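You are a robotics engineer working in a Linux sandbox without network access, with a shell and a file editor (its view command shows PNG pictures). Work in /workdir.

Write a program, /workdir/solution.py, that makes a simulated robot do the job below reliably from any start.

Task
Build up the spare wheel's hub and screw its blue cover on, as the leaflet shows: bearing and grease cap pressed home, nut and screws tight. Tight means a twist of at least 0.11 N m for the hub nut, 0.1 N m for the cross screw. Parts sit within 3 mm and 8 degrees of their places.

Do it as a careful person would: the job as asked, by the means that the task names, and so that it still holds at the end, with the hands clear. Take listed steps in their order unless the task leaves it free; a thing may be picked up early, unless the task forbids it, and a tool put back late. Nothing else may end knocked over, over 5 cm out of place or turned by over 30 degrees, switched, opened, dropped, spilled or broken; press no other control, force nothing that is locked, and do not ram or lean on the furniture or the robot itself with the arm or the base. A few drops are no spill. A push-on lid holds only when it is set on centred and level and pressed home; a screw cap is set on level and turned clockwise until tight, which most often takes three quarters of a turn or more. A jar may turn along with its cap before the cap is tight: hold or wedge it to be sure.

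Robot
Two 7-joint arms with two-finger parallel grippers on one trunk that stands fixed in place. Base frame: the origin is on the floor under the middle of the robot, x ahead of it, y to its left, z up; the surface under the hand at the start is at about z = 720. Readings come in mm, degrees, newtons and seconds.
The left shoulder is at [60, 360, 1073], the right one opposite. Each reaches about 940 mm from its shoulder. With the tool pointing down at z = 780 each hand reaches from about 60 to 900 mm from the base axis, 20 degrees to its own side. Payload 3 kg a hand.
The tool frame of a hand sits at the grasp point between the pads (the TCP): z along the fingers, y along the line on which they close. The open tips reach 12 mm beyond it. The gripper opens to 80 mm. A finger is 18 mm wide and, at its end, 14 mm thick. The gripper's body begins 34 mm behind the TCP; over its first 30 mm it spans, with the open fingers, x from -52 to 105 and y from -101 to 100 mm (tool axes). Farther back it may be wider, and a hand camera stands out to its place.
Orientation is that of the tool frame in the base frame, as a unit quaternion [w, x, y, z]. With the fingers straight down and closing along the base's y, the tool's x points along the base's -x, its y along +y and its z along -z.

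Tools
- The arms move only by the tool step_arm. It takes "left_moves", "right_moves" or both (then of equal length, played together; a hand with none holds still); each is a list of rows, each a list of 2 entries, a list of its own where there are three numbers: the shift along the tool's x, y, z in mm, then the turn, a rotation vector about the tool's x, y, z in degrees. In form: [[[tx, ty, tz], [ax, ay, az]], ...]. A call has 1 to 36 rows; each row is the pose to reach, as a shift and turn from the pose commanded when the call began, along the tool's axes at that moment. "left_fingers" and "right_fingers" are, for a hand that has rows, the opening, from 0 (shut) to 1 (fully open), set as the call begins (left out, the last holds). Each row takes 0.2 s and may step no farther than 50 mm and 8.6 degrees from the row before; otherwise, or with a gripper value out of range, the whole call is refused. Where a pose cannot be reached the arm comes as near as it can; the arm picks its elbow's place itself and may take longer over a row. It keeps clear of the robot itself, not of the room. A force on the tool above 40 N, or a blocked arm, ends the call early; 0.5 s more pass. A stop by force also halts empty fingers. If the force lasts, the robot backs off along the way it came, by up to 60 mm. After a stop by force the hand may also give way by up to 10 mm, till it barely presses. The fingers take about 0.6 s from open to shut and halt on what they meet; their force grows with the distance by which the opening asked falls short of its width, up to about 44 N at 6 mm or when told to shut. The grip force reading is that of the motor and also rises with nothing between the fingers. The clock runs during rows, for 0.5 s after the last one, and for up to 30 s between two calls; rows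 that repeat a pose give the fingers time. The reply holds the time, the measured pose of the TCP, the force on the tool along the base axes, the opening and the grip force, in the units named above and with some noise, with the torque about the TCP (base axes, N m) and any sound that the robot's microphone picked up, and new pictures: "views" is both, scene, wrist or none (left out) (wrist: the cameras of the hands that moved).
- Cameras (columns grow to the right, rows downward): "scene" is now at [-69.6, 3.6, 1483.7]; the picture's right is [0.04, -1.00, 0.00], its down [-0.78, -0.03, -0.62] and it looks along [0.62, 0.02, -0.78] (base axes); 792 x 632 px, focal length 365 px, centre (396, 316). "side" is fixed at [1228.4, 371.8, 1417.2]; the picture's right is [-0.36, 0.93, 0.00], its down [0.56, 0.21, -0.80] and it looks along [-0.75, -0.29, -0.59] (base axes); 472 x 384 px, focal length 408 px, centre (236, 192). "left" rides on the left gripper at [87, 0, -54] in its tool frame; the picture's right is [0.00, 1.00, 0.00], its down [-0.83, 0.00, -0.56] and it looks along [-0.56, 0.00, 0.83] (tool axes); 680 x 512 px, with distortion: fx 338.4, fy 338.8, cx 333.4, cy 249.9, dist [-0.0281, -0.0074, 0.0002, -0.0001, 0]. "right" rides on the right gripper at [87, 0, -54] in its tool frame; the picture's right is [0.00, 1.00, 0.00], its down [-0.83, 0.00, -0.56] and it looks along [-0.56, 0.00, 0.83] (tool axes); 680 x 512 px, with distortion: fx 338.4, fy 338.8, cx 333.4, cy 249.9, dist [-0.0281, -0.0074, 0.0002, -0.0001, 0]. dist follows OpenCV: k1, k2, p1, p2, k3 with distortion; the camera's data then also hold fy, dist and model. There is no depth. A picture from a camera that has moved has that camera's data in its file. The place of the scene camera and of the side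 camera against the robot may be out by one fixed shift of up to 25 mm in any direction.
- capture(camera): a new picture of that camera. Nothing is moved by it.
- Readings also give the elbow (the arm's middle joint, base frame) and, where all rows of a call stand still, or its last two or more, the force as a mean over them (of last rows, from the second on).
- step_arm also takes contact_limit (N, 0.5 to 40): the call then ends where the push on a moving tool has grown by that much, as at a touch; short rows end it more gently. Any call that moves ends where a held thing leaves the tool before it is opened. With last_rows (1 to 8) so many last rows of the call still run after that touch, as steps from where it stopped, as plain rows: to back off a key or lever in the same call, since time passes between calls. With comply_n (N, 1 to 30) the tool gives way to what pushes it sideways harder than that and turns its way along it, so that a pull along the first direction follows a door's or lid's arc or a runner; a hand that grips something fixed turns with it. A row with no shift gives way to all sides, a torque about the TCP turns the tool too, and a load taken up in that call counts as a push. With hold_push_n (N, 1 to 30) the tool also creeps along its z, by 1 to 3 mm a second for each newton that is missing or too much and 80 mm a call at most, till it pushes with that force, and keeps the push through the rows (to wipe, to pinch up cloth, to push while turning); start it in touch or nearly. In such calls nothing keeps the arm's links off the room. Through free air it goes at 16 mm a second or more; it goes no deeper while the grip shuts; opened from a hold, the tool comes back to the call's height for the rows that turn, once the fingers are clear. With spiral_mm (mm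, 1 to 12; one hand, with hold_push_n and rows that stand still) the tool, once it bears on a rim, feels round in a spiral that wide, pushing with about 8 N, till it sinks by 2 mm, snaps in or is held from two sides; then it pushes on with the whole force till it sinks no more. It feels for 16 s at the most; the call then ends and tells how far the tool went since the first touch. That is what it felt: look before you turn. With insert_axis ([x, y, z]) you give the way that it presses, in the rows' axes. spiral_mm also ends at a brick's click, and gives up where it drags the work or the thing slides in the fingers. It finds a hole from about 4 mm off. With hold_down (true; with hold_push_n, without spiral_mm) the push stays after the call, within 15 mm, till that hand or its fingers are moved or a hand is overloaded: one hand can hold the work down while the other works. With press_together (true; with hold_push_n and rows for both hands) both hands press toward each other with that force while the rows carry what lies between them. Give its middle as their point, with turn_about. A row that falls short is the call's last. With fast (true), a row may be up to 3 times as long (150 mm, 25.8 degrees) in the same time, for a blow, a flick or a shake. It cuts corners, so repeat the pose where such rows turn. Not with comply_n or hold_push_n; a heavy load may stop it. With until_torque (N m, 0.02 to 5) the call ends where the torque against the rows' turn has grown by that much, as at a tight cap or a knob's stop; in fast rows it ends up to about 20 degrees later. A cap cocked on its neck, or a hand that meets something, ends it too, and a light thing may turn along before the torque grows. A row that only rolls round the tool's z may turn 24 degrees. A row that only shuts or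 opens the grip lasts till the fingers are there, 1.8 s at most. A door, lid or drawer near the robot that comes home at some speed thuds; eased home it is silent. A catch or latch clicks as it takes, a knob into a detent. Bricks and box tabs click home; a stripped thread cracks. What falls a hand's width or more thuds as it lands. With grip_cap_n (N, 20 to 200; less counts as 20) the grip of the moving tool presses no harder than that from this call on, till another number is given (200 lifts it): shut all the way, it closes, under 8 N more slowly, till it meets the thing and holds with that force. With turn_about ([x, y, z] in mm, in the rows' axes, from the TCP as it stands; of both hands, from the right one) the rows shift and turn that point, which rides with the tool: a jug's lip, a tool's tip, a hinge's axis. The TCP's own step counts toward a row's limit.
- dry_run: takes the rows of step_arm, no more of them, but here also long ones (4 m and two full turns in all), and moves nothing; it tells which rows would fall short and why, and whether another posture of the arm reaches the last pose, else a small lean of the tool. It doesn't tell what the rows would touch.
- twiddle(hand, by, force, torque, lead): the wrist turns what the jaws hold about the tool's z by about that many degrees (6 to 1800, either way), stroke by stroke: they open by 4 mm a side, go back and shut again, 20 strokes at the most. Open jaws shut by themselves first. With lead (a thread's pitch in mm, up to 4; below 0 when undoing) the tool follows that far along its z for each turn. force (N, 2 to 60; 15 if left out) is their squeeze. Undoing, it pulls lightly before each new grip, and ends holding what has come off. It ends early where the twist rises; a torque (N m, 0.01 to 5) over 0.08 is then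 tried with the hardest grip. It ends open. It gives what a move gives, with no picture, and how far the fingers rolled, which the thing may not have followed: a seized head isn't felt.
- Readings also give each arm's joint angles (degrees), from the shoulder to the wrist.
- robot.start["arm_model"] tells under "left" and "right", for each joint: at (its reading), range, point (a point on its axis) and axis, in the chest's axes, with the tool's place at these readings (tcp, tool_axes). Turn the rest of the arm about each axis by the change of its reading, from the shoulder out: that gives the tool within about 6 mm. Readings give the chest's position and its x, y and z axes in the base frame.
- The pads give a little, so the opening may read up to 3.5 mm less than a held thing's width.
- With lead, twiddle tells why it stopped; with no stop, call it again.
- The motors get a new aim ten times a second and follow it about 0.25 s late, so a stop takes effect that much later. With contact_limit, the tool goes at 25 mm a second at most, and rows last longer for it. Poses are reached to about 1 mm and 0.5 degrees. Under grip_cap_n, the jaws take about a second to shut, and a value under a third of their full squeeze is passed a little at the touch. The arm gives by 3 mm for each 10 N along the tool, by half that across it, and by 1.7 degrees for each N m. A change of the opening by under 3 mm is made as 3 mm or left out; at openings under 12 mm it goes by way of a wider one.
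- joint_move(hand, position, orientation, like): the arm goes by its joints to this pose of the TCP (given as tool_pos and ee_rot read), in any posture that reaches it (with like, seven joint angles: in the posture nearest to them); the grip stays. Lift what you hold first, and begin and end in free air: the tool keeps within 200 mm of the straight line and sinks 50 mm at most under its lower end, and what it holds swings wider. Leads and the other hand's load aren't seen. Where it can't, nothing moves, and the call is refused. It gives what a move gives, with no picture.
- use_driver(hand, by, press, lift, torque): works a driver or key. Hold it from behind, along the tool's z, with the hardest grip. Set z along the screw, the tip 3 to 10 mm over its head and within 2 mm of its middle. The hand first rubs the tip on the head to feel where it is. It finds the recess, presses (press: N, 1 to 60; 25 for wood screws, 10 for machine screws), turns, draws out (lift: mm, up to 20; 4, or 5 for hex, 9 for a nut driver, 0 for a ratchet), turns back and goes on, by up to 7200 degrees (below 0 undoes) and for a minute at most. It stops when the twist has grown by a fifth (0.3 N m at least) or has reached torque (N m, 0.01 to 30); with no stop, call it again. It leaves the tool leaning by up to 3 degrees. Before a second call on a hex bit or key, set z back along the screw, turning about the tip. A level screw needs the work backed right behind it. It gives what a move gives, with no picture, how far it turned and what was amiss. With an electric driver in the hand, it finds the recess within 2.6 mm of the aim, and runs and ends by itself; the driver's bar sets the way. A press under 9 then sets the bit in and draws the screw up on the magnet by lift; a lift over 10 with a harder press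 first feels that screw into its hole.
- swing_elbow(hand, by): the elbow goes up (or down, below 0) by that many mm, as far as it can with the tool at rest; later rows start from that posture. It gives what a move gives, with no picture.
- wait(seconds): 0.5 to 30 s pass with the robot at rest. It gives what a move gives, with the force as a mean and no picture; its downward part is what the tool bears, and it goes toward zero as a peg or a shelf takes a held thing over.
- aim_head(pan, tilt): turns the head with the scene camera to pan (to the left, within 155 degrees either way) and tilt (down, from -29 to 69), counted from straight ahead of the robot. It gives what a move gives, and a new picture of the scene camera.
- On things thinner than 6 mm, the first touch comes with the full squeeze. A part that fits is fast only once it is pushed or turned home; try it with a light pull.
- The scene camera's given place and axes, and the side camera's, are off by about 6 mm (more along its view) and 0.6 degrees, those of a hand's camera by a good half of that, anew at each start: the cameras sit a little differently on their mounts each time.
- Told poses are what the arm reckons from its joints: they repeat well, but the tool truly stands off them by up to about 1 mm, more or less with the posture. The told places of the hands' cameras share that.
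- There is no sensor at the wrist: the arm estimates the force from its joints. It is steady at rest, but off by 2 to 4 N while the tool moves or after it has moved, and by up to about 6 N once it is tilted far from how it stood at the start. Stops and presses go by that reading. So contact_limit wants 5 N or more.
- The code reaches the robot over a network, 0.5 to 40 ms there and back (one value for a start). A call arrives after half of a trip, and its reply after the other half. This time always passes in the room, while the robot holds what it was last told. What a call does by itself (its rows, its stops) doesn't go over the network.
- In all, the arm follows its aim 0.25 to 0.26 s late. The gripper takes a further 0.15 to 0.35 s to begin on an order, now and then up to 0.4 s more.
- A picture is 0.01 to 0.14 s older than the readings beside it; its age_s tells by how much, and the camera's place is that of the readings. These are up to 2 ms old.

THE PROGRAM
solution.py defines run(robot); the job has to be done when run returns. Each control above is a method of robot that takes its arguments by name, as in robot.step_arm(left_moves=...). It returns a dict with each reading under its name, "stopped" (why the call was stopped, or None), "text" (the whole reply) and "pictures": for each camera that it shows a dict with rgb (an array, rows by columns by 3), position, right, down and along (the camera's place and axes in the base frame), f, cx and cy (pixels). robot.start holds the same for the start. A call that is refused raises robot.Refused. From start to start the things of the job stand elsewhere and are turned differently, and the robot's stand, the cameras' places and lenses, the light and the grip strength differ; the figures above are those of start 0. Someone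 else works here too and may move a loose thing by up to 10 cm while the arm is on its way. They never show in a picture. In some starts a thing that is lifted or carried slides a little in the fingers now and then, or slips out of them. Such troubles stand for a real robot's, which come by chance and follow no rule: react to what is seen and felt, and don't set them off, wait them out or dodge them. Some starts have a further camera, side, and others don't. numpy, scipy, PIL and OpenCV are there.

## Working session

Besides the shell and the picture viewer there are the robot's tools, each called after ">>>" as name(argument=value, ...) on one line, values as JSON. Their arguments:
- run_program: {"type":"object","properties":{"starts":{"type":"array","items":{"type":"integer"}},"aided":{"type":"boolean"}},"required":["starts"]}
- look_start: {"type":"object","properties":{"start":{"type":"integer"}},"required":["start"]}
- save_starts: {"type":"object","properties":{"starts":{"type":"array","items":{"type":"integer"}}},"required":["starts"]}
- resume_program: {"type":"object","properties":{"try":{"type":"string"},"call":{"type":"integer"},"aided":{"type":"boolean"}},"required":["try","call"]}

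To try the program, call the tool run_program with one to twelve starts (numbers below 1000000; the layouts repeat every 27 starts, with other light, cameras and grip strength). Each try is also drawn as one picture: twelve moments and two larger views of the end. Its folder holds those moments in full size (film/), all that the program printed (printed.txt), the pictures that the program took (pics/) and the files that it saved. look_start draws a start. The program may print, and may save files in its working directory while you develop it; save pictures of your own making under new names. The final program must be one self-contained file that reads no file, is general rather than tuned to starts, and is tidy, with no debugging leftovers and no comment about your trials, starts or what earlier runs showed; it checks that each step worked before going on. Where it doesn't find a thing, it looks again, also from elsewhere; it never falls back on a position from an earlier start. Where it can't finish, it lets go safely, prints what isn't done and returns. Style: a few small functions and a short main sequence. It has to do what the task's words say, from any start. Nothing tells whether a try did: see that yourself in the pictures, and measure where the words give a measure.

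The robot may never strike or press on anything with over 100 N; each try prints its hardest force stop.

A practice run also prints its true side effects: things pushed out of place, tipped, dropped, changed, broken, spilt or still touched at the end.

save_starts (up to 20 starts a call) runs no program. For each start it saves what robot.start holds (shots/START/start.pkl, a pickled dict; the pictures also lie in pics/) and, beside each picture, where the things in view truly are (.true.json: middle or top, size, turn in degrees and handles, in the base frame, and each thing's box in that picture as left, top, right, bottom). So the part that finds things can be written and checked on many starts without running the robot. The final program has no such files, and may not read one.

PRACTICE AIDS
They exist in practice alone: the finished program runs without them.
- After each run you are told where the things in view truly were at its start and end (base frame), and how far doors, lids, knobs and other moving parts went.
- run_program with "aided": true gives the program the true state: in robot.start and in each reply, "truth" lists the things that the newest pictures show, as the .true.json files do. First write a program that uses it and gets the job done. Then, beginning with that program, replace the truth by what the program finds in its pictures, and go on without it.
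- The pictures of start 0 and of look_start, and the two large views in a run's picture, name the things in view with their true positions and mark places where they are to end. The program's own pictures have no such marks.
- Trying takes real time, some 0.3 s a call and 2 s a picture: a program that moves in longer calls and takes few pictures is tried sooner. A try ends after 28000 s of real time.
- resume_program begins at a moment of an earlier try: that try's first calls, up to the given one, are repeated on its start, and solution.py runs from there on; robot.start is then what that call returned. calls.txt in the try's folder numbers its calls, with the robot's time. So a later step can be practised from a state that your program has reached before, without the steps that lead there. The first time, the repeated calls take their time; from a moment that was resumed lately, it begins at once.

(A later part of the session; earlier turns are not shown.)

```bash
cd /workdir; cat src/k_hub.py src/l_cover.py src/m_screws.py; cat dev/x3.py dev/e12.py dev/inject.py dev/off.py; cat dev/tr.sh dev/lg.sh
```

```text
# ---------------------------------------------------------------- building up the hub

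AXLE_TOP = DISC + 41
NUT_PITCH, NUT_FLATS = 1.5, 18.5
SEATS = {BEARING: DISC + 13, SPACER: DISC + 20, SEAL: DISC + 19, WASHER: DISC + 26.5, NUT: DISC + 42, CAP: DISC + 26}


def onto_axle(arm, kind, **options):
    pose = fetch(arm, kind, arm.site.at(0, 0, SEATS[kind]), **options)
    lower(arm, pose, AXLE_TOP + kind.half + 3 - SEATS[kind], 2.5 if kind is NUT else 6)


def slide_on(arm, kind):
    onto_axle(arm, kind)
    let_go(arm)
    arm.site.unfitted[kind] -= 1


def press_on(arm, kind, opening):
    """Puts a part on the axle and presses it with both fingertips, harder and harder, till it snaps home."""
    if arm.site.unfitted[kind]:
        arm.snapped = False
        slide_on(arm, kind)
    top = arm.site.at(0, 0, SEATS[kind] + kind.half + TIP)
    arm.move(top + 6 * Z, opening=opening)
    arm.feel(top - 6 * Z, step=1)
    st(arm, 'touch')
    for force in (20, 30):
        if not arm.snapped:
            arm.hold(12, hold_push_n=force)
            st(arm, 'press %d' % force)
    if not arm.snapped:
        arm.move(arm.p - 18 * Z, step=2.5)
        st(arm, 'press hard')
    arm.move(top + 40 * Z, step=15)
    if not arm.snapped:
        raise Retry(f'the {kind.name} did not snap home')


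def wound_back(arm, p):
    """Hand yaws at a place that leave the wrist room for a long clockwise stroke."""
    yaws = np.arange(-180, 180, 15)
    wrists = [arm.postures(p, facing(yaw))[0][:1, 6] for yaw in yaws]
    return [yaw for yaw, wrist in zip(yaws, wrists) if len(wrist) and 65 < wrist[0] < 100]


def take_anew(arm, place, opening, squeeze):
    """Lets go, winds the wrist back by whole sides of a hexagon and grips again at a place."""
    arm.release(opening)
    arm.spin(-60 * max((108 - arm.q[6]) // 60, 0))
    arm.move(place, facing(angle_about(Z, Y, arm.R[:, 1])))
    arm.grip(squeeze)


def screw_nut(arm):
    """Runs the nut down. It is tight when it stands still and its corners force the jaws apart."""
    site = arm.site
    onto_axle(arm, NUT, yaws=wound_back(arm, site.at(0, 0, AXLE_TOP + 10)))
    st(arm, 'nut touch')
    start, turned = site.at(0, 0, arm.p[2]), arm.spin(240, hold_push_n=3)
    while turned < 3300:
        take_anew(arm, start - min(turned, 1900) / 360 * NUT_PITCH * Z, 32, 20)
        op = arm.opening
        if arm.opening < NUT_FLATS - 3:
            raise Retry('the hub nut has not stayed on the axle')
        turned += arm.spin(240 if turned < 1850 else 85)
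        st(arm, 'stroke %d op %.1f q7 %d' % (turned, op, arm.q[6]))
        if turned > 1900 and arm.opening > NUT_FLATS + 1:
            arm.release(32)
            arm.move(start + 40 * Z)
            arm.lost, site.unfitted[NUT] = None, 0
            return
    raise GiveUp('the hub nut does not get tight')


def seat_bush(arm, post):
    site, seat = arm.site, arm.site.at(*post, DISC + 38)
    lower(arm, fetch(arm, BUSH, seat, leans=(-20, -10, 0, 10, 20)), 8, 6, step=1)
    let_go(arm)
    views = chain([arm.look()], filter(None, (arm.look_at(seat, 150, [facing(yaw, -15)]) for yaw in (0, -70, -140))))
    if not any(seated(site, [view], BUSH, seat).score > .6 for view in views):
        arm.lost = Part(BUSH, seat)
        raise Retry('the bush has not stayed on its post')
    site.unfitted[BUSH] -= 1


# ---------------------------------------------------------------- the cover

COVER_RADIUS = 131.9
KNOB = 29.7                           # the top of its knob above its flange
SLOT_EDGES = ((35.5, 16.1), (44.3, 15.5), (55.6, 14.3), (64.3, 13.1))


def cover_axes(x):
    """x, single or in rows: the middle of the flange's top, its lean about x and y, and the way the slots point."""
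    return Rot.from_rotvec(x[..., 3:5] @ [X, Y], degrees=True).as_matrix() @ turn(Z, x[..., 5])


def cover_rim(x, view=None):
    axis = cover_axes(x)[:, 2]
    return circle(x[:3] - 1.65 * axis, COVER_RADIUS, 90, axis)


def cover_marks(x, view=None):
    """The holes, slots and knob."""
    holes = [circle(np.r_[post, -1.2], 3.4, 12) for post in POSTS]
    slots = [segment(np.r_[far, -15, z], np.r_[far, 15, z], 8) for far, z in SLOT_EDGES]
    points, tangents = joined(holes + slots + [circle((KNOB - 1.2) * Z, 21.2, 24)])
    return x[:3] + points @ cover_axes(x).T, tangents @ cover_axes(x).T


def rough_cover(views, centre):
    """The pose near a place that has blue within the rim and none beyond it, by a random search that narrows in."""
    poses = np.r_[centre, 0, 0, 0] + RANDOM.normal(0, (70, 70, 20, 12, 12, 0), (1000, 6))
    for width in (60, 40, 25, 16, 10, 7, 5, 3, 2):
        grows, scores = np.array([-1, -.6, -.2, .2, .6, 1]), 0
        rings = np.concatenate([circle(-1.65 * Z, COVER_RADIUS + width * grow, 24)[0] for grow in grows])
        points = poses[:, None, :3] + rings @ cover_axes(poses).swapaxes(1, 2)
        for view in views:
            blue = view.lookup('blue', lambda: ramp(view.log[..., 2] - view.log[..., 0], .1, .6), view.project(points))
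            scores -= ((blue - .5) * view.shows(points)) @ np.sign(grows).repeat(24)
        best = poses[np.argsort(-scores)[:15]]
        poses = best.repeat(30, 0) + RANDOM.normal(0, (.3, .3, .2, .12, .12, 0), (450, 6)) * width
    return best[0]


def measure_cover(views, centre):
    """The cover's pose, and the share of its marks that the pictures bear out."""
    x = fit([view.blueness() for view in views], cover_rim, rough_cover(views, centre), (9, 9, 9, 5, 5, 1), (8, 5, 3))[0]
    level = norm(x[3:5]) < 2
    x[3:5] *= not level
    x[5] = max(np.arange(-180, 180.), key=lambda yaw: sum(
        best_shift(view, cover_marks(np.r_[x[:5], yaw]), np.zeros((1, 3)), 1.5)[1] for view in views))
    return fit(views, cover_marks, x, (2, 2, 2, *[.001 if level else .1] * 2, 2), (4, 3, 2, 2))


def find_cover(arm):
    """Looks at the cover from three sides, near where it was last. Returns the middle of its flange and its axes."""
    site = arm.site
    for attempt in range(4):
        views, yaws = [], (0, 70, 140) if site.local(site.cover)[1] > -150 else (0, 60, -30)
        for distance, yaw, pitch in zip((290, 200, 200), yaws, (-30, -15, -10)):
            choices = [facing(yaw + 20 * attempt + change, tip) for tip in (pitch, 0) for change in (0, 25, -25)]
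            view = arm.look_at(site.cover, distance + 30 * attempt, choices)
            if view and not views:
                x = rough_cover([view], site.cover)
                site.cover = np.r_[x[:2], np.clip(x[2], COVER_REST, FLANGE)]
            views += [view] if view else []
        if len(views) > 1:
            x, share = measure_cover(views, site.cover)
            print('  cover', x, share)
            if share > .38:
                return x[:3], cover_axes(x)
    raise GiveUp('the cover was not found')


def carry_cover(arm, centre, axes):
    """Takes the cover by its knob and lowers it onto the bushes."""
    site, up, change = arm.site, axes[:, 2], arm.site.axes @ axes.T
    start, end = centre + (KNOB + 2) * up, site.at(0, 0, FLANGE + KNOB + 2)
    R = min((frame(facing(yaw)[:, 0], -up) for yaw in range(-60, 121, 15)), key=lambda R: arm.effort(start, R)
            + arm.effort(end, change @ R) + max(10 - room(site, start, R, 70, [])[0], 0))
    arm.go(start + 35 * up, R)
    arm.move(start + 16 * up, opening=70)
    arm.settle(start + 16 * up, R)
    if arm.feel(start, step=4, force=8) and norm(arm.p - start) > 2:
        raise Retry('a finger met the cover')
    arm.settle(start, R, .3)
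    arm.grip()
    if not 40 < arm.opening < 49:
        raise Retry('the fingers missed the knob')
    end, R = end + change @ R[:, 0] * ((arm.p - start) @ R[:, 0]), change @ arm.R
    arm.held = Grasp(Part(COVER, centre, up), arm.p, arm.R, 50)
    height = end[2] + 5 if norm(end - start) < 10 else max(end[2] + 25, start[2] + 15)
    arm.move(np.r_[start[:2], height], frame(arm.R[:, 0], -Z), step=15)
    arm.move(np.r_[end[:2], height], R, step=25)
    arm.move(end + 3 * Z, R, step=10)
    arm.settle(end + 3 * Z, R, .5, lever=100)
    arm.feel(arm.p - 10 * Z, step=1.5, force=8)
    print('  cover down', arm.p - end, Rot.from_matrix(arm.R @ R.T).as_rotvec(degrees=True))
    let_go(arm)
    site.cover = site.at(0, 0, FLANGE)


def fit_cover(arm):
    """Puts the cover on, and shifts it till its holes stand over the posts."""
    site, other = arm.site, arm.other.site
    park(arm.other)
    for allowed in (1.4, 1.4, 1.6, 1.9, 2.2, 2.6):
        centre, axes = find_cover(arm)
        misses = np.array([centre + axes @ [*post, 0] - site.at(*post, FLANGE) for post in POSTS])
        if norm(misses[:, :2]).max() < allowed and misses[:, 2].max() < 3:
            site.fitted, other.fitted = ([Part(COVER, seen.at(0, 0, FLANGE))] for seen in (site, other))
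            other.wheel_before = None
            return park(arm)
        carry_cover(arm, centre, axes)
    raise GiveUp('the cover does not line up with the posts')


def park(arm):
    arm.go(arm.site.at(-40, 345 if arm.side == 'left' else -480, 1080), facing())


# ---------------------------------------------------------------- the screws

def find_round(view, place, radius):
    """The middle of a hole or a screw's head, which are not blue, near a place on the cover, and how well it fits."""
    def rim(x, view=None):
        return circle(x, radius, 24)
    place = place + best_shift(view.blueness(), rim(place), grid(*[np.arange(-7, 7, .5)] * 2, (0,)), 1)[0]
    return fit([view.blueness()], rim, place, (1, 1, .01), (2, 2))


def insert_screw(arm, post):
    """Puts a screw through the cover, and draws the hole over the post with it."""
    site = arm.site
    seat = site.at(*post, FLANGE - 1.5)
    p, R = fetch(arm, SCREW, seat)
    arm.go(p + 36 * Z, R)
    hole, share = find_round(arm.look(), seat, 3.4)
    off = (hole - seat) * [1, 1, 0] * (share > .35)
    print('  hole', off, share)
    hover(arm, (p + .8 * off, R), 16)
    if norm(off) > 1.4 and arm.feel(arm.p - 7 * Z, step=1) and arm.p[2] < p[2] + 12:
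        st(arm, '  drift %.1f' % (arm.p[2] - p[2]))
        arm.settle(np.r_[p[:2], arm.p[2] + .5], R)
    sink(arm, p[2], 4, 1.5)
    st(arm, 'screw in %.1f' % (arm.p[2] - p[2]))
    let_go(arm)
    site.unfitted[SCREW] -= 1
    site.turned[post] = 0


def run_down(arm, post):
    """Turns a screw with the fingers till its head bears. They come down on it square to the dome."""
    site = arm.site
    if post not in site.turned:
        insert_screw(arm, post)
    place, outward = site.at(*post, FLANGE + TIP + 2.5), angle_about(Z, X, np.r_[post, 0])
    R = min((facing(outward), facing(outward + 180)), key=lambda R: arm.effort(place, R))
    arm.go(place + 35 * Z, R)
    arm.move(place + 12 * Z, R, opening=21)
    arm.settle(place + 12 * Z, R)
    arm.feel(place, step=3, force=8)
    arm.grip()
    while 7 < arm.opening < 12:
        site.turned[post] += arm.spin(300)
        st(arm, 'stroke %d' % site.turned[post])
        if site.turned[post] > 2000:
            arm.release(14)
            return arm.move(place + 40 * Z)
        take_anew(arm, place - min(site.turned[post] / 1000, 1) * Z, 14, 200)
    del site.turned[post]
    site.unfitted[SCREW] += 1
    arm.lost = Part(SCREW, place)
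    raise Retry('the screw has not stayed in its hole')

import pickle; cv2.setNumThreads(1)
try:
    import threadpoolctl; threadpoolctl.threadpool_limits(1)
except ImportError: pass
np.set_printoptions(suppress=True,precision=2,linewidth=200)
STD=('time_s','tool_pos','ee_rot','_force','mean force','_moment','_opening','joint angles','_elbow','chest','head pan','joints allow','stops so far')
def extra(r): return ' ; '.join(l[:90] for l in r['text'].split('\n') if not any(k in l.split(':')[0] for k in STD))
def st(A,tag): print(tag,'t',A.reply['time_s'],A.p.round(1),'F',A.force,'M',A.moment,'op',A.opening,'|',extra(A.reply))
def things(r):
    t=r['truth']; return t if isinstance(t,list) else t['things']
def tell(A,names):
    r=A.robot.capture(camera=A.side)
    T=[t for t in things(r) if t['name'] in names]
    print('   truth',[(t['name'],t['centre'],t['tilt'],t['yaw']) for t in T]); return T
def must(ok):
    if not ok: raise GiveUp('move failed')
def setup(robot,k=7,c=(437.4,214.5)):
    if 'arm_model' not in robot.start:
        d=pickle.load(open('/workdir/shots/%d/start.pkl'%k,'rb')); robot.start['arm_model']=d['arm_model']
    L=Arm(robot,'left'); R=Arm(robot,'right'); S=L.site=R.site=Site(np.r_[c[:2],DISC]); return L,R,S
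KINDS={'ball bearing':BEARING,'spacer':SPACER,'dust seal':SEAL,'axle washer':WASHER,'hub nut':NUT,'grease cap':CAP,'rubber bush':BUSH,'cross screw':SCREW,'cross screwdriver':DRIVER,'blue cover':COVER}
def chatty(robot):
    jm=robot.joint_move
    def wrapped(**k):
        try:
            r=jm(**k); d=np.array(r[k['hand']+'_joint angles'])-k['like']
            if np.abs(d).max()>8: print('  POSTURE',np.round(k['like']),d.round(),str(r['stopped'])[:20])
            return r
        except robot.Refused as e: print('REFUSED',str(e)[:200],np.round(k['position']),np.round(k['like'])); raise
    robot.joint_move=wrapped

LOG=[]; TAG=['']
def record():
    def look(self):
        r=self.robot.capture(camera=self.side); pic=r['pictures'][self.side]
        LOG.append(dict(tag=TAG[0],side=self.side,pic={**pic,'rgb':cv2.imencode('.png',pic['rgb'])[1]},opening=self.opening,p=self.p,R=self.R,q=self.q,mount=self.mount,truth=things(r) if 'truth' in r else None,n=len(LOG)))
        return View(pic,self.mount,self.opening)
    Arm.look=look
def dump(**k): pickle.dump(dict(log=LOG,**k),open('data.pkl','wb'))

import builtins
OUT=[]
def print(*a,show=False):
    with open('log.txt','a') as f: builtins.print(*a,file=f)
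    if show: builtins.print(*a)
NCALL=[0]; LIMIT=[2500]
def counted(robot):
    for name in ('step_arm','capture','joint_move','use_driver','wait','aim_head','twiddle','dry_run','swing_elbow'):
        def wrap(fn):
            def g(**k):
                r=fn(**k); NCALL[0]+=1; s=str(r.get('stopped'))
                if NCALL[0]>LIMIT[0]: raise GiveUp('too many calls')
                if s!='None' and not ('as much as was' in s or 'it sank' in s) :
                    side=k.get('hand') or ('left' if 'left_moves' in k else 'right')
                    import traceback; print('STOP call',NCALL[0],s[:80],side,r[side+'_tool_pos'],r[side+'_force'],r[side+'_joint angles'],'>'.join(f.name for f in traceback.extract_stack()[-8:-1]))
                return r
            return g
        setattr(robot,name,wrap(getattr(robot,name)))
def plain(o):
    if isinstance(o,Kind): return ('KIND',o.name)
    if isinstance(o,(Part,Grasp,Site)): return ('OBJ',type(o).__name__,{k:plain(v) for k,v in o.__dict__.items() if k not in ("views","check","wheel_before")})
    if isinstance(o,list): return [plain(v) for v in o]
    if isinstance(o,dict): return ('DICT',[(plain(k),plain(v)) for k,v in o.items()])
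    return o
def rich(o):
    if isinstance(o,list): return [rich(v) for v in o]
    if isinstance(o,tuple) and o and isinstance(o[0],str):
        if o[0]=='KIND': return [k for k in globals().values() if isinstance(k,Kind) and k.name==o[1]][0]
        if o[0]=='DICT': return {rich(k):rich(v) for k,v in o[1]}
        x=Site(np.zeros(3)) if o[1]=='Site' else object.__new__(globals()[o[1]]); x.__dict__.update({k:rich(v) for k,v in o[2].items()})
        if o[1]=='Part': x.doubts=getattr(x,'doubts',0)
        return x
    return o
def checkpoint(name,L,R,**more):
    L.site.failures=[]
    L.hold()
    pickle.dump(dict(call=NCALL[0],model={k:L.robot.start[k] for k in ('arm_model','chest position','chest axes')},arms=[dict(mount=A.mount,site=plain(A.site),held=plain(A.held),lost=plain(A.lost)) for A in (L,R)],**more),open('ck_%s.pkl'%name,'wb')); print('CHECKPOINT',name,'call',NCALL[0])
def restore(robot,path):
    d=pickle.load(open('/workdir/runs/'+path,'rb')); robot.start.update(d['model']); NCALL[0]=d.get('call',0); A=[Arm(robot,'left'),Arm(robot,'right')]
    for a,s in zip(A,d['arms']): a.mount,a.site,a.held=s['mount'],rich(s['site']),rich(s['held']); a.lost=rich(s.get('lost')); a.site.dropped=bool(a.site.dropped); a.site.cover=a.site.at(15,-365,COVER_REST) if "cover" not in dict(s["site"][2]) else a.site.cover
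    A[0].other,A[1].other=A[1],A[0]
    return *A,d
def nearest_truth(part,T):
    T=[t for t in T if KINDS.get(t['name']) is part.kind]
    return min(T,key=lambda t:norm(part.centre-t['centre'])) if T else None
def seen(A,kind,tag='placed'):
    TAG[0]=tag; A.look(); T=LOG[-1]['truth']; TAG[0]='other'
    return T and [(A.site.local(np.array(t['centre'])).round(1).tolist(),t['tilt'],t['yaw']) for t in T if KINDS.get(t['name']) is kind and t['centre'][2]>775]
def trace():
    global still_there,survey,look_for
    la,sv,lf=still_there,survey,look_for
    def err(p):
        T=[t for l in LOG[-3:] for t in l['truth'] or []]; t=T and nearest_truth(p,T)
        return '%s(%d,%d|%d|%.2f)'%(p.kind.name.split()[-1],*SITE[0].local(p.centre)[:2],p.tilt,p.score)+(' err %s/%d'%((p.centre-t['centre']).round(1),t['tilt']) if t else '')
    def still_there(arm,part):
        SITE[0]=arm.site; TAG[0]='again'; f=la(arm,part); TAG[0]='other'
        print('  again t',arm.reply['time_s'],f,err(part),'%.2f %.2f'%part.check[:2],part.check[2][:2].round(1)); return f
    def look_for(arm,wanted,place,*a):
        SITE[0]=arm.site; TAG[0]='for'; f=lf(arm,wanted,place,*a); TAG[0]='other'; print('  look_for',[k.name.split()[-1] for k in wanted for i in range(wanted[k])],arm.site.local(place).round(),[err(p) for p in f]); return f
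    def survey(arm,*a):
        TAG[0]='parts'; n=len(LOG); sv(arm,*a); TAG[0]='other'; print('  survey',len(LOG)-n,'t',arm.reply['time_s'],' '.join('%s(%d,%d|%d|%.2f)'%(p.kind.name.split()[-1],*arm.site.local(p.centre)[:2],p.tilt,p.score) for p in arm.site.parts))
SITE=[None]
def watch(A):
    TAG[0]='rake'; A.look(); T=LOG[-1]['truth'] or []; TAG[0]='other'; S=A.site
    print('   tip',S.local(A.p+A.R@tip_of(A)).round(1),'F',A.force,str(A.stopped)[:40],' '.join('%s(%d,%d,%d|%d,%d)'%(t['name'].split()[-1][:4],*(S.local(np.array(t['centre']))-[0,0,700]).round(),t['tilt'],t['yaw']) for t in T if t['name'] in KINDS and norm(np.array(t['centre'])-A.p-A.R@tip_of(A))<60))

def pose_of(A):
    TAG[0]='driver'; A.look(); T=LOG[-1]['truth'] or []; TAG[0]='other'
    for t in T:
        if 'driver' in t['name']: print('   driver mid in tool',((np.array(t['centre'])-A.p)@A.R).round(1),'model',(A.held.offset-13.3*A.held.axis).round(1),'op',A.opening,t['tilt'],t['yaw'])
FROM=None; UNTIL=99; BUDGET=2000; STRICT=False
def run(robot):
    record(); chatty(robot); counted(robot); trace()
    if FROM: L,R,d=restore(robot,FROM); first=d['step']
    else: L,R,first=Arm(robot,'left'),Arm(robot,'right'),0
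    L.other,R.other=R,L; LIMIT[0]=NCALL[0]+BUDGET
    try:
        for i,(name,*step) in list(enumerate(steps(L,R)))[first:UNTIL]:
            TAG[0]='wheel' if i==0 else 'other'
            step[0](*step[1:]) if STRICT else persist(*step)
            kind=[k for k in step if isinstance(k,Kind)] or {screw_nut:[NUT],seat_bush:[BUSH],insert_screw:[SCREW],run_down:[SCREW],fit_cover:[COVER]}.get(step[0])
            print('DONE',name,'t',L.reply['time_s'],seen(L,kind[0]) if kind else '')
            checkpoint(str(i+1),L,R,step=i+1)
        print('ALL DONE t',L.reply['time_s'],'calls',NCALL[0],show=True)
    except (GiveUp,Retry) as e: print('GIVEUP',name,e,show=True)
    finally: dump(left=(L.site.origin,L.site.yaw,L.mount))

QUOTA={BEARING:1,SPACER:1,SEAL:1,WASHER:1,NUT:1,CAP:1,BUSH:3,SCREW:3,DRIVER:2,COVER:2}
def drop(arm,way):
    kind=arm.held.part.kind; QUOTA[kind]-=1; held=arm.held; arm.held=None
    arm.move(arm.p+way,step=30,opening=min(arm.opening+12,80)); arm.lost=held.carried(arm.p,arm.R); arm.hold(5)
    print('INJECT',kind.name,arm.site.local(arm.lost.centre).round()); raise Retry('a part slipped out')
_take=take; _move=Arm.move; DICE=[None]
def dice(arm):
    if DICE[0] is None: DICE[0]=np.random.default_rng(int(arm.site.origin.sum()*1000)%100000)
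    return DICE[0]
def take(arm,grasp):
    _take(arm,grasp); kind=grasp.part.kind; S=arm.site; D=dice(arm)
    if QUOTA[kind]>0 and (grasp.part.tilt<5 or kind is DRIVER) and S.ground(grasp.part.centre)<=BOARD:
        for _ in range(10):
            if kind is DRIVER: p=arm.p+[D.uniform(0,70),D.uniform(0,30),D.uniform(20,60)]; R=turn(Z,D.uniform(0,40))@arm.R; way=20*X
            else: p=S.at(0,0,D.uniform(875,900))+D.uniform(70,200)*tilted(90,D.uniform(30,150)); R=facing(D.uniform(-90,30)); way=unit((S.at(0,0,p[2])-p))*60
            if arm.travel(p,R): drop(arm,way)
def move(self,p,R=None,step=45.,**k):
    k['step']=step
    if self.held and self.held.part.kind is COVER and QUOTA[COVER]>0 and norm((p-self.p)[:2])>100:
        _move(self,self.p+(p-self.p)*dice(self).uniform(0,.45),**k); drop(self,unit(p-self.p)*30)
    return _move(self,p,R,**k)
Arm.move=move
_fp=fallen_part
def fallen_part(site,views,kind):
    f=_fp(site,views,kind); T=[t for l in LOG[-3:] for t in l['truth'] or [] if KINDS.get(t['name']) is kind and t['centre'][2]>775]
    print('  fallen',f and (site.local(f.centre).round().tolist(),round(f.tilt),round(f.score,2)),'truth',sorted({(*site.local(np.array(t['centre'])).round().astype(int).tolist(),t['tilt']) for t in T})); return f
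import pickle,time,glob,sys
for f in sorted(glob.glob('/workdir/src/[a-y]*.py')): exec(compile(open(f).read(),f,'exec'))
np.set_printoptions(suppress=True,precision=1,linewidth=200)
class Fake:
    def __init__(s,k): s.start=pickle.load(open(f'/workdir/shots/{k}/start.pkl','rb'))
def arms(k,c):
    r=Fake(k); L=Arm(r,'left'); R=Arm(r,'right'); S=L.site=R.site=Site(np.r_[c[:2],DISC]); return L,R,S

def load(path):
    d=pickle.load(open(path,'rb'))
    for l in d['log']: l['pic']['rgb']=cv2.imdecode(l['pic']['rgb'],1)
    return d
def views(d,tag,side='left',mount=None): return [View(l['pic'],l['mount'] if mount is None else mount,l['opening']) for l in d['log'] if l['tag']==tag and l['side']==side]
def truths(d):
    out=[]
    for l in d['log']:
        for t in l['truth'] or []:
            if not any(o['name']==t['name'] and norm(np.subtract(o['centre'],t['centre']))<6 for o in out): out.append(t)
    return out
def draw(v,P,s=2,col=(0,255,0),im=None):
    if im is None: im=cv2.resize(v.picture['rgb'][:,:,::-1],None,fx=s,fy=s,interpolation=cv2.INTER_CUBIC)
    for p in (P if np.iscomplexobj(P) else v.project(P)).ravel(): cv2.circle(im,(int(round((p.real+.5)*s-.5)),int(round((p.imag+.5)*s-.5))),0 if s<4 else 1,col,-1)
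    return im
sys.path.insert(0,'/workdir/dev')
from mont import mont
_x=open('/workdir/dev/x3.py').read(); exec(_x[_x.index('def rich'):_x.index('def checkpoint')]); exec(_x[_x.index('KINDS='):_x.index('def chatty')])
def from_ck(path):
    d=pickle.load(open('/workdir/runs/'+path,'rb')); r=Fake(int(path.split('start')[1].split('/')[0])%27); r.start.update(d['model']); A=[Arm(r,'left'),Arm(r,'right')]
    for a,s in zip(A,d['arms']): a.mount,a.site,a.held=s['mount'],rich(s['site']),rich(s['held'])
    return A
#!/bin/bash
# tr.sh run starts... : troubles only
r=$1; shift
for k in "$@"; do echo "== $k"; grep -E "trying again|GIVEUP|^DONE|ALL DONE" runs/${r}_start$k/log.txt | sed -E 's/: trying again//; s/^DONE (.*) t ([0-9]+).*/[\1 \2]/; s/(press|put|seat|tighten|measure|fit) (the )?//; s/ (on|in) ([0-9]+)\]/ \2]/' | uniq -c | sed -E 's/^ +1 //; s/^ +//' | tr '\n' ';' | sed -E 's/(\[[^]]*\];)+(\[[^]]*\];)/\2/g'; echo; done
#!/bin/bash
# lg.sh run width starts... : the logs without the routine lines
r=$1; w=$2; shift; shift
for k in "$@"; do echo "== $k"; grep -v -E "^CHECK|leaflet|survey|DONE wheel" runs/${r}_start$k/log.txt | sed -E 's/ F \[[^]]*\] M \[[^]]*\]//; s/ +/ /g' | cut -c1-$w | uniq -c | sed -E 's/^ +1 //; s/^ +//'; done
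```

```bash
cd /workdir; dev/lg.sh 063 230 19 | tail -n 45; echo; grep -n "CHECKPOINT" runs/063_start19/log.txt | tail -5
```

```text
stroke 685 t 1239.2 [510.5 188.5 836.8] op 9.3 | 
stroke 904 t 1250.0 [510.9 188.3 835.7] op 9.5 | 
stroke 1122 t 1261.1 [510.4 188.9 835.7] op 9.3 | 
stroke 1342 t 1271.0 [510.7 188.8 836.3] op 9.5 | 
stroke 1562 t 1281.2 [510.7 188.5 835.8] op 9.3 | 
stroke 1781 t 1291.5 [511.2 187.9 837.1] op 8.9 | 
stroke 2001 t 1301.1 [511.2 188.3 837.3] op 8.7 | 
DONE run screw 3 down t 1303.7 [([72.8, 73.1, 816.0], 0, -92.0), ([-74.2, 73.1, 816.0], 0, 120.0), ([72.8, -73.9, 816.0], 0, 131.0)]
stroke 276 t 1323.5 [363.9 40.9 837. ] op 9.5 | 
stroke 504 t 1334.8 [363.5 41.4 835.9] op 9.5 | 
stroke 730 t 1345.2 [363.4 41.9 836.1] op 9.7 | 
stroke 955 t 1355.9 [363.4 41.5 836.2] op 9.3 | 
stroke 1181 t 1366.5 [363.7 41.2 835.8] op 9.5 | 
stroke 1406 t 1377.0 [363.6 41.2 835.7] op 9.5 | 
stroke 1631 t 1387.8 [363.6 41.5 836.3] op 9.3 | 
stroke 1856 t 1397.4 [363.7 41.3 837.1] op 8.9 | 
stroke 2082 t 1407.0 [364.1 40.4 836.7] op 9.3 | 
DONE run screw 4 down t 1409.2 [([72.8, 73.1, 817.0], 0, -87.0), ([-74.2, -73.9, 817.0], 0, -159.0), ([-74.2, 73.1, 817.0], 0, 121.0)]
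POSTURE [ 13. 2. -14. 169. 31. 20. -120.] [-13. -0. 13. 0. -1. -0. 1.] None
again t 1418.8 True screwdriver(-99,311|86|1.50) err [ 0.4 -13.4 -2.7]/0 0.71 0.00 [ 0.2 -0.5]
grip screwdriver sq 1 pitch 9 w 33.5 t 1428.2 [337.9 366.8 751.5] op 33.1 | 
point down (np.float64(1.2978036185066608), np.float64(52.5))
swivel t 1448.5 [571.5 288.7 952. ] op 31.5 | 
the left arm found no way: trying again
head [ 73. -73.05 827. ]
tip [ 4.98 5.66 178.54] 0.02
STOP call 931 the bit has left its recess left [515.3, 32.8, 999.1] [-1.4, 1.4, 5.7] [28.4, 7.3, 7.1, 120.2, 1.1, 53.8, -118.6] _run_module_as_main>_run_code><module>>run>persist>tighten
driven [ 1.6 -11.94 -6.5 ] t 1482.3 [515.3 32.8 999.1] op 31.4 | turned: 156.0 ; stopped: the bit has left its recess
back t 1483.3 [514.9 32.7 999. ] op 31.4 | 
back t 1484.2 [514.9 32.8 999. ] op 31.4 | 
[([72.8, 73.1, 816.0], 0, -87.0), ([-74.2, -73.9, 816.0], 0, -159.0), ([-74.2, 73.1, 816.0], 0, 121.0), ([72.8, -73.9, 816.0], 0, 108.0)]
POSTURE [ 45. 1. -10. 125. 0. 54. 74.] [-10. 0. 10. -0. -0. 0. 0.] None
head [ 74.05 -73.03 827. ]
tip [ -0.42 -2.14 178.61] 0.11
STOP call 944 the twist has grown left [506.0, 43.6, 1000.4] [-0.6, 1.0, -1.5] [33.9, 3.7, 1.6, 125.3, -0.8, 49.3, 48.9] _run_module_as_main>_run_code><module>>run>persist>tighten
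driven [ 0.51 -2.26 -5.13] t 1508.3 [ 506. 43.6 1000.4] op 32.1 | turned: 0.0 ; stopped: the twist has grown
back t 1509.2 [ 506.4 42.6 1000.6] op 32.1 | 
back t 1510.2 [ 506.2 43.3 1000.6] op 32.1 | 
back t 1511.4 [ 505.9 42.8 1000.6] op 31.9 | 
back t 1512.3 [ 506.4 42.8 1000.6] op 31.5 | 
back t 1513.2 [ 507.1 43.8 1000.7] op 31.4 | 
back t 1514.2 [ 506.2 43.1 1000.7] op 31.4 | 
back t 1515.1 [ 505.8 43. 1000.6] op 31.4 | 
back t 1516.0 [ 505.5 42.6 1000.6] op 31.4 | 
GIVEUP tighten screw 1 the screwdriver is stuck in a screw

126:CHECKPOINT 16 call 695
138:CHECKPOINT 17 call 749
149:CHECKPOINT 18 call 798
160:CHECKPOINT 19 call 847
171:CHECKPOINT 20 call 900
```

```bash
cd /workdir; grep -n -E "STOP call" runs/063_start22/log.txt | cut -c1-330 | head -20; grep -h -E "STOP call" runs/06[0-3]_start*/log.txt | sed -E 's/STOP call [0-9]+ //; s/\[[^]]*\]//g; s/[0-9.]+ N/N/' | awk '{$1=$1};1' | cut -c1-200 | sort | uniq -c | sort -rn | head -40
```

```text
7:STOP call 61 stopped in row 4 (left hand): the held thing left the tool; the commanded pose i left [826.8, 356.8, 789.7] [0.2, -0.6, 1.5] [1.8, 67.8, -3.3, 50.9, 4.0, 67.2, 3.4] press_on>slide_on>onto_axle>fetch>take>move>rows
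96:STOP call 504 stopped in row 3 (left hand): the held thing left the tool; the commanded pose i left [677.2, 405.9, 790.1] [-0.2, 1.1, -1.3] [-7.4, 36.8, 3.1, 110.9, -3.7, 32.2, -161.6] run>persist>seat_bush>fetch>take>move>rows
115:STOP call 626 stopped (left hand): the held thing left the tool; the commanded pose is now the left [653.5, 260.6, 989.4] [1.6, -2.1, -1.2] [6.2, 13.9, 3.3, 112.6, -0.6, 54.0, -58.6] run>persist>insert_screw>go>travel><genexpr>>by_joints
141:STOP call 769 stopped (left hand): the held thing left the tool; the commanded pose is now the left [617.6, 344.5, 858.4] [1.6, -0.2, -1.1] [16.3, 22.0, -12.4, 123.8, -13.8, 37.9, -69.6] set_down>lower>hover>go>travel><genexpr>>by_joints
185:STOP call 963 stopped in row 8 (left hand): the arm was blocked (forearm on something outside) left [488.1, 332.9, 811.8] [-0.4, -1.2, 0.3] [-43.4, 18.1, 40.3, 149.5, -23.1, 18.4, -72.7] fetch>rake_out>lay_driver_back>lay_driver_down>swivel>follow>rows
275:STOP call 1237 stopped in row 8 (left hand): the arm was blocked (forearm on something outside) left [488.7, 331.1, 809.5] [-0.4, 1.1, 1.6] [-42.4, 18.5, 39.4, 149.6, -20.0, 17.2, -75.9] fetch>rake_out>lay_driver_back>lay_driver_down>swivel>follow>rows
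304:STOP call 1310 stopped in row 8 (left hand): the arm was blocked (forearm on something outside) left [489.2, 333.9, 816.0] [0.5, 0.9, 0.8] [-40.4, 16.3, 38.1, 149.8, -21.0, 18.2, -73.8] fetch>rake_out>lay_driver_back>lay_driver_down>swivel>follow>rows
334:STOP call 1392 stopped in row 9 (left hand): the arm was blocked (forearm on something outside) left [488.8, 328.9, 804.4] [-0.8, 0.1, 0.4] [-37.1, 18.3, 35.3, 150.0, -9.3, 15.2, -84.6] fetch>rake_out>lay_driver_back>lay_driver_down>swivel>follow>rows
401:STOP call 1576 stopped in row 8 (left hand): the arm was blocked (forearm on something outside) left [488.7, 331.5, 811.1] [0.7, 1.6, 1.7] [-43.0, 18.2, 39.9, 149.6, -22.7, 17.6, -73.0] fetch>rake_out>lay_driver_back>lay_driver_down>swivel>follow>rows
408:STOP call 1594 stopped in row 4 (left hand): the held thing left the tool; the commanded pose i left [486.0, 319.1, 795.9] [-0.9, 1.8, 2.0] [3.8, 15.8, 1.4, 150.0, -0.7, 14.2, -85.7] insert_screw>fetch>rake_out>take_driver>take>move>rows
415:STOP call 1613 stopped in row 4 (left hand): the held thing left the tool; the commanded pose i left [489.7, 317.9, 795.4] [-0.8, 0.0, 2.3] [-0.8, 16.5, 7.1, 148.2, 29.8, 16.2, -112.3] insert_screw>fetch>rake_out>take_driver>take>move>rows
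443:STOP call 1693 stopped in row 7 (left hand): the arm was blocked (forearm on something outside) left [488.4, 339.8, 825.7] [0.4, 1.6, 1.6] [-49.1, 16.2, 46.0, 149.1, -33.0, 22.5, -63.7] fetch>rake_out>lay_driver_back>lay_driver_down>swivel>follow>rows
532:STOP call 1960 stopped (left hand): the held thing left the tool; the commanded pose is now the left [670.8, 358.6, 1030.1] [-0.5, -0.4, 1.1] [-4.6, 12.8, 5.0, 108.2, -1.0, 58.9, 53.1] rake_out>take_driver>measure_tip>go>travel><genexpr>>by_joints
     94 the twist has grown left _run_module_as_main>_run_code><module>>run>persist>tighten
      4 stopped in row 8 (left hand): the arm was blocked (forearm on something outside) left fetch>rake_out>lay_driver_back>lay_driver_down>swivel>follow>rows
      4 stopped in row 7 (left hand): the force on the tool passed its limit at N (th left run>persist>insert_screw>sink>feel>move>rows
      4 stopped (left hand): the held thing left the tool; the commanded pose is now the left set_down>lower>hover>go>travel><genexpr>>by_joints
      3 stopped in row 3 (left hand): the force on the tool passed its limit at N (th left <module>>run>persist>insert_screw>sink>hold>rows
      2 the bit has left its recess left _run_module_as_main>_run_code><module>>run>persist>tighten
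      2 the bit has found no recess left _run_module_as_main>_run_code><module>>run>persist>tighten
      2 stopped in row 6 (left hand): the force on the tool passed its limit at N (th left fetch>set_down>lower>sink>feel>move>rows
      2 stopped in row 4 (left hand): the held thing left the tool; the commanded pose i left press_on>slide_on>onto_axle>fetch>take>move>rows
      2 stopped in row 4 (left hand): the held thing left the tool; the commanded pose i left insert_screw>fetch>rake_out>take_driver>take>move>rows
      2 stopped in row 3 (left hand): the held thing left the tool; the commanded pose i left run>persist>seat_bush>fetch>take>move>rows
      2 stopped in row 12 (left hand): the force on the tool passed its limit at N (t left run>persist>insert_screw>sink>feel>move>rows
      2 stopped in row 1 (left hand): the force on the tool passed its limit at N (th left persist>insert_screw>fetch>take>grip>hold>rows
      1 stopped in row 9 (left hand): the arm was blocked (forearm on something outside) left fetch>rake_out>lay_driver_back>lay_driver_down>swivel>follow>rows
      1 stopped in row 7 (left hand): the arm was blocked (forearm on something outside) left fetch>rake_out>lay_driver_back>lay_driver_down>swivel>follow>rows
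      1 stopped in row 4 (left hand): the held thing left the tool; the commanded pose i left run>persist>insert_screw>fetch>take>move>rows
      1 stopped in row 4 (left hand): the held thing left the tool; the commanded pose i left persist>slide_on>onto_axle>fetch>take>move>rows
      1 stopped in row 4 (left hand): the force on the tool passed its limit at N (th left _run_code><module>>run>persist>press_on>hold>rows
      1 stopped in row 3 (left hand): the held thing left the tool; the commanded pose i left seat_bush>fetch>rake_out>take_driver>take>move>rows
      1 stopped in row 3 (left hand): the held thing left the tool; the commanded pose i left persist>slide_on>onto_axle>fetch>take>move>rows
      1 stopped in row 3 (left hand): the force on the tool passed its limit at N (th left run>persist>run_down>take_anew>release>hold>rows
      1 stopped in row 3 (left hand): the force on the tool passed its limit at N (th left press_on>slide_on>onto_axle>lower>sink>hold>rows
      1 stopped in row 13 (left hand): the force on the tool passed its limit at N (t left <module>>run>persist>run_down>take_anew>spin>rows
      1 stopped in row 11 (left hand): the force on the tool passed its limit at N (t left slide_on>onto_axle>lower>sink>feel>move>rows
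      1 stopped in row 11 (left hand): the force on the tool passed its limit at N (t left run>persist>insert_screw>sink>feel>move>rows
      1 stopped in row 1 (left hand): the held thing left the tool; the commanded pose i left recover>set_down>lower>hover>settle>move>rows
      1 stopped (left hand): the held thing left the tool; the commanded pose is now the left take_driver>point_down>swivel>go>travel><genexpr>>by_joints
      1 stopped (left hand): the held thing left the tool; the commanded pose is now the left run>persist>insert_screw>go>travel><genexpr>>by_joints
      1 stopped (left hand): the held thing left the tool; the commanded pose is now the left rake_out>take_driver>measure_tip>go>travel><genexpr>>by_joints
      1 stopped (left hand): the held thing left the tool; the commanded pose is now the left onto_axle>lower>hover>go>travel><genexpr>>by_joints
      1 stopped (left hand): the held thing left the tool; the commanded pose is now the left lay_driver_back>lay_driver_down>swivel>go>travel><genexpr>>by_joints
      1 stopped (left hand): the force on the tool passed its limit at N (the reading left run>persist>park>go>travel><genexpr>>by_joints
```

```bash
cd /workdir; sed -n 160,192p runs/063_start22/log.txt | cut -c1-260; sed -n 955,968p runs/063_start22/calls.txt | cut -c1-400; cat dev/q25.py | head -40
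```

```text
CHECKPOINT 15 call 880
  again t 1304.5 True screwdriver(-101,306|87|1.29) err [ -0.1 -11.8  -2.7]/0 0.51 0.00 [-0.8 -0.4]
  grip screwdriver sq 1 pitch 9 w 33.5 t 1312.8 [483.6 312.5 750.4] F [-0.6 -0.8  0. ] M [ 0.11 -0.11 -0.12] op 32.7 | 
  point down (np.float64(0.39511684457007445), np.float64(52.5))
swivel t 1336.0 [722.5 240.9 954.7] F [2.3 2.5 3.3] M [ 0.35 -0.35  0.04] op 31.3 | 
  tip [  3.48  -0.22 177.78] 0.37
tip touch t 1345.5 [669.6 398.8 907.7] F [ 1.3 -2.1  0.1] M [ 0.15  0.2  -0.16] op 31.3 | stopped in row 19 (left hand): the force on the tool changed by as much as was asked; the 
  tip [  4.68  -0.42 175.97] 0.25
   driver mid in tool [ 5.9 -0.7 72.8] model [ 1.9 -0.2 74.8] op 31.3 85 -133.0
RAKE [('screw', array([ 69., 205., 741.]), 48)]
   tip [ 90.3 213.3 733.8] F [-1.3  0.7 -0.1] None scre(68,200,36|80,-154)
  tip [  7.88  -4.22 175.86] 0.03
  tip [  4.08   0.18 175.99] 0.25
tip touch t 1369.7 [671.1 393.4 907.5] F [0.1 0.4 0.3] M [-0.02  0.14 -0.02] op 31.3 | stopped in row 18 (left hand): the force on the tool changed by as much as was asked; the 
  tip [  4.28   0.38 175.8 ] 0.26
   driver mid in tool [ 4.6  0.6 73.4] model [ 1.8  0.2 74.6] op 31.3 85 146.0
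  look_for ['screw'] [ 90. 213. 734.] []
RAKE []
   tip [149.3 477.3 720.6] F [-1.1 -0.2  2.2] None 
   tip [239.8 477.8 721.6] F [ 1.1 -0.9  1.1] None 
   tip [247.2 471.1 721.5] F [ 0.5 -0.5  1. ] None 
   tip [275.  466.1 721.3] F [ 0.4 -0.1  1.7] None 
  tip [  4.28   0.58 175.8 ] 0.21
  look_for ['screw'] [275. 466. 721.] []
RAKE []
STOP call 963 stopped in row 8 (left hand): the arm was blocked (forearm on something outside) left [488.1, 332.9, 811.8] [-0.4, -1.2, 0.3] [-43.4, 18.1, 40.3, 149.5, -23.1, 18.4, -72.7] fetch>rake_out>lay_driver_back>lay_driver_down>swivel>follow>rows
swivel t 1431.0 [488.1 332.9 811.8] F [-0.4 -1.2  0.3] M [-0.01 -0.02 -0.08] op 31.3 | the left forearm leant on something, up to 11 N ; stopped in row 8 (left hand): the arm was blocked (forearm on something outside); the comm
  POSTURE [  9.   1. -12. 152. -26.  26. -84.] [-18.   0.  18.  -0.  -1.   0.   0.] None
  look_for ['screwdriver'] [-100.  311.  744.] ['screwdriver(-101,312|86|1.26) err [  0.3 -13.5  -2.7]/0']
  survey 8 t 1468.7 screwdriver(-101,313|87|1.13) screw(278,270|80|0.67)
  look_for ['screw'] [278. 270. 725.] ['screw(375,294|80|1.31) err [301.8 221.9 -97.4]/0']
  again t 1481.6 False screw(278,270|80|0.67) err [204.8 198.1 -97.4]/0 0.44 0.00 [-3.1 -2.5]
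the screw lies elsewhere: trying again
955 1415.3 s joint_move
956 1415.3 s capture
957 1417.3 s joint_move
958 1418.4 s joint_move
959 1418.4 s capture
960 1423.1 s joint_move
961 1424.2 s joint_move
962 1426.0 s step_arm
963 1431.0 s step_arm
964 1432.3 s step_arm
965 1433.4 s step_arm
966 1436.7 s joint_move
967 1436.7 s capture
968 1438.8 s joint_move
exec(open('/workdir/dev/off.py').read())
from multiprocessing import Pool
def one(c):
    L,R,S=arms(1,c); S.leaflet=(0,0,225); out=[]
    home=Part(DRIVER,S.at(-100,311,744.3),tilted(86.5,-90)); S.driver_home=home
    g=next(driver_grasps(L,home,(60,56),(0,10,20))); L.held=g; set_tip(L,np.array([3,0,176.])); L.opening=32
    for dx,dy,h in ((0,0,0),(0,0,11),(0,0,-11),(-60,0,0),(-40,-40,30),(0,50,-30)):
        S.driver_home=Part(DRIVER,S.at(-100+dx,311+dy,744.3),tilted(86.5,-90+h)); pl=next(laying_plans(L),None); out.append(pl and int(norm(pl[0]-S.driver_home.centre)))
    p=Part(SCREW,S.at(231,462,724.3),tilted(80,40)); S.parts=[p]
    for i in range(4):
        s=freeing_stroke(L,p); out.append(s and (len(s),S.local(s[0][0])[:2].round().tolist(),S.local(s[-1][0])[:2].round().tolist()))
    L.held=None; L.R=facing(); r=[]
    for kind,z,t in ((SCREW,736.3,80),(BUSH,740,90),(NUT,742,90)):
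        p=Part(kind,S.at(-50,400,z),tilted(t,20)); S.parts=[p]; g=any_grasp(L,p); S.parts=[]; q,Rr=lying_spot(L,g); p2=g.carried(q-1.5*Z,Rr); S.parts=[p2]; g2=righting_grasp(L,p2)
        r.append((round(L.effort(q,Rr),1),g2 and round(L.effort(g2.p,g2.R),1),g2 and round(L.effort(*upright_spot(L,g2)),1)))
    return c,out,r
with Pool(2) as P:
    for o in P.map(one,[(437,65),(437,165),(437,215),(537,65),(537,165),(587,215)]): print(str(o).replace('np.float64','').replace(' ',''))
```

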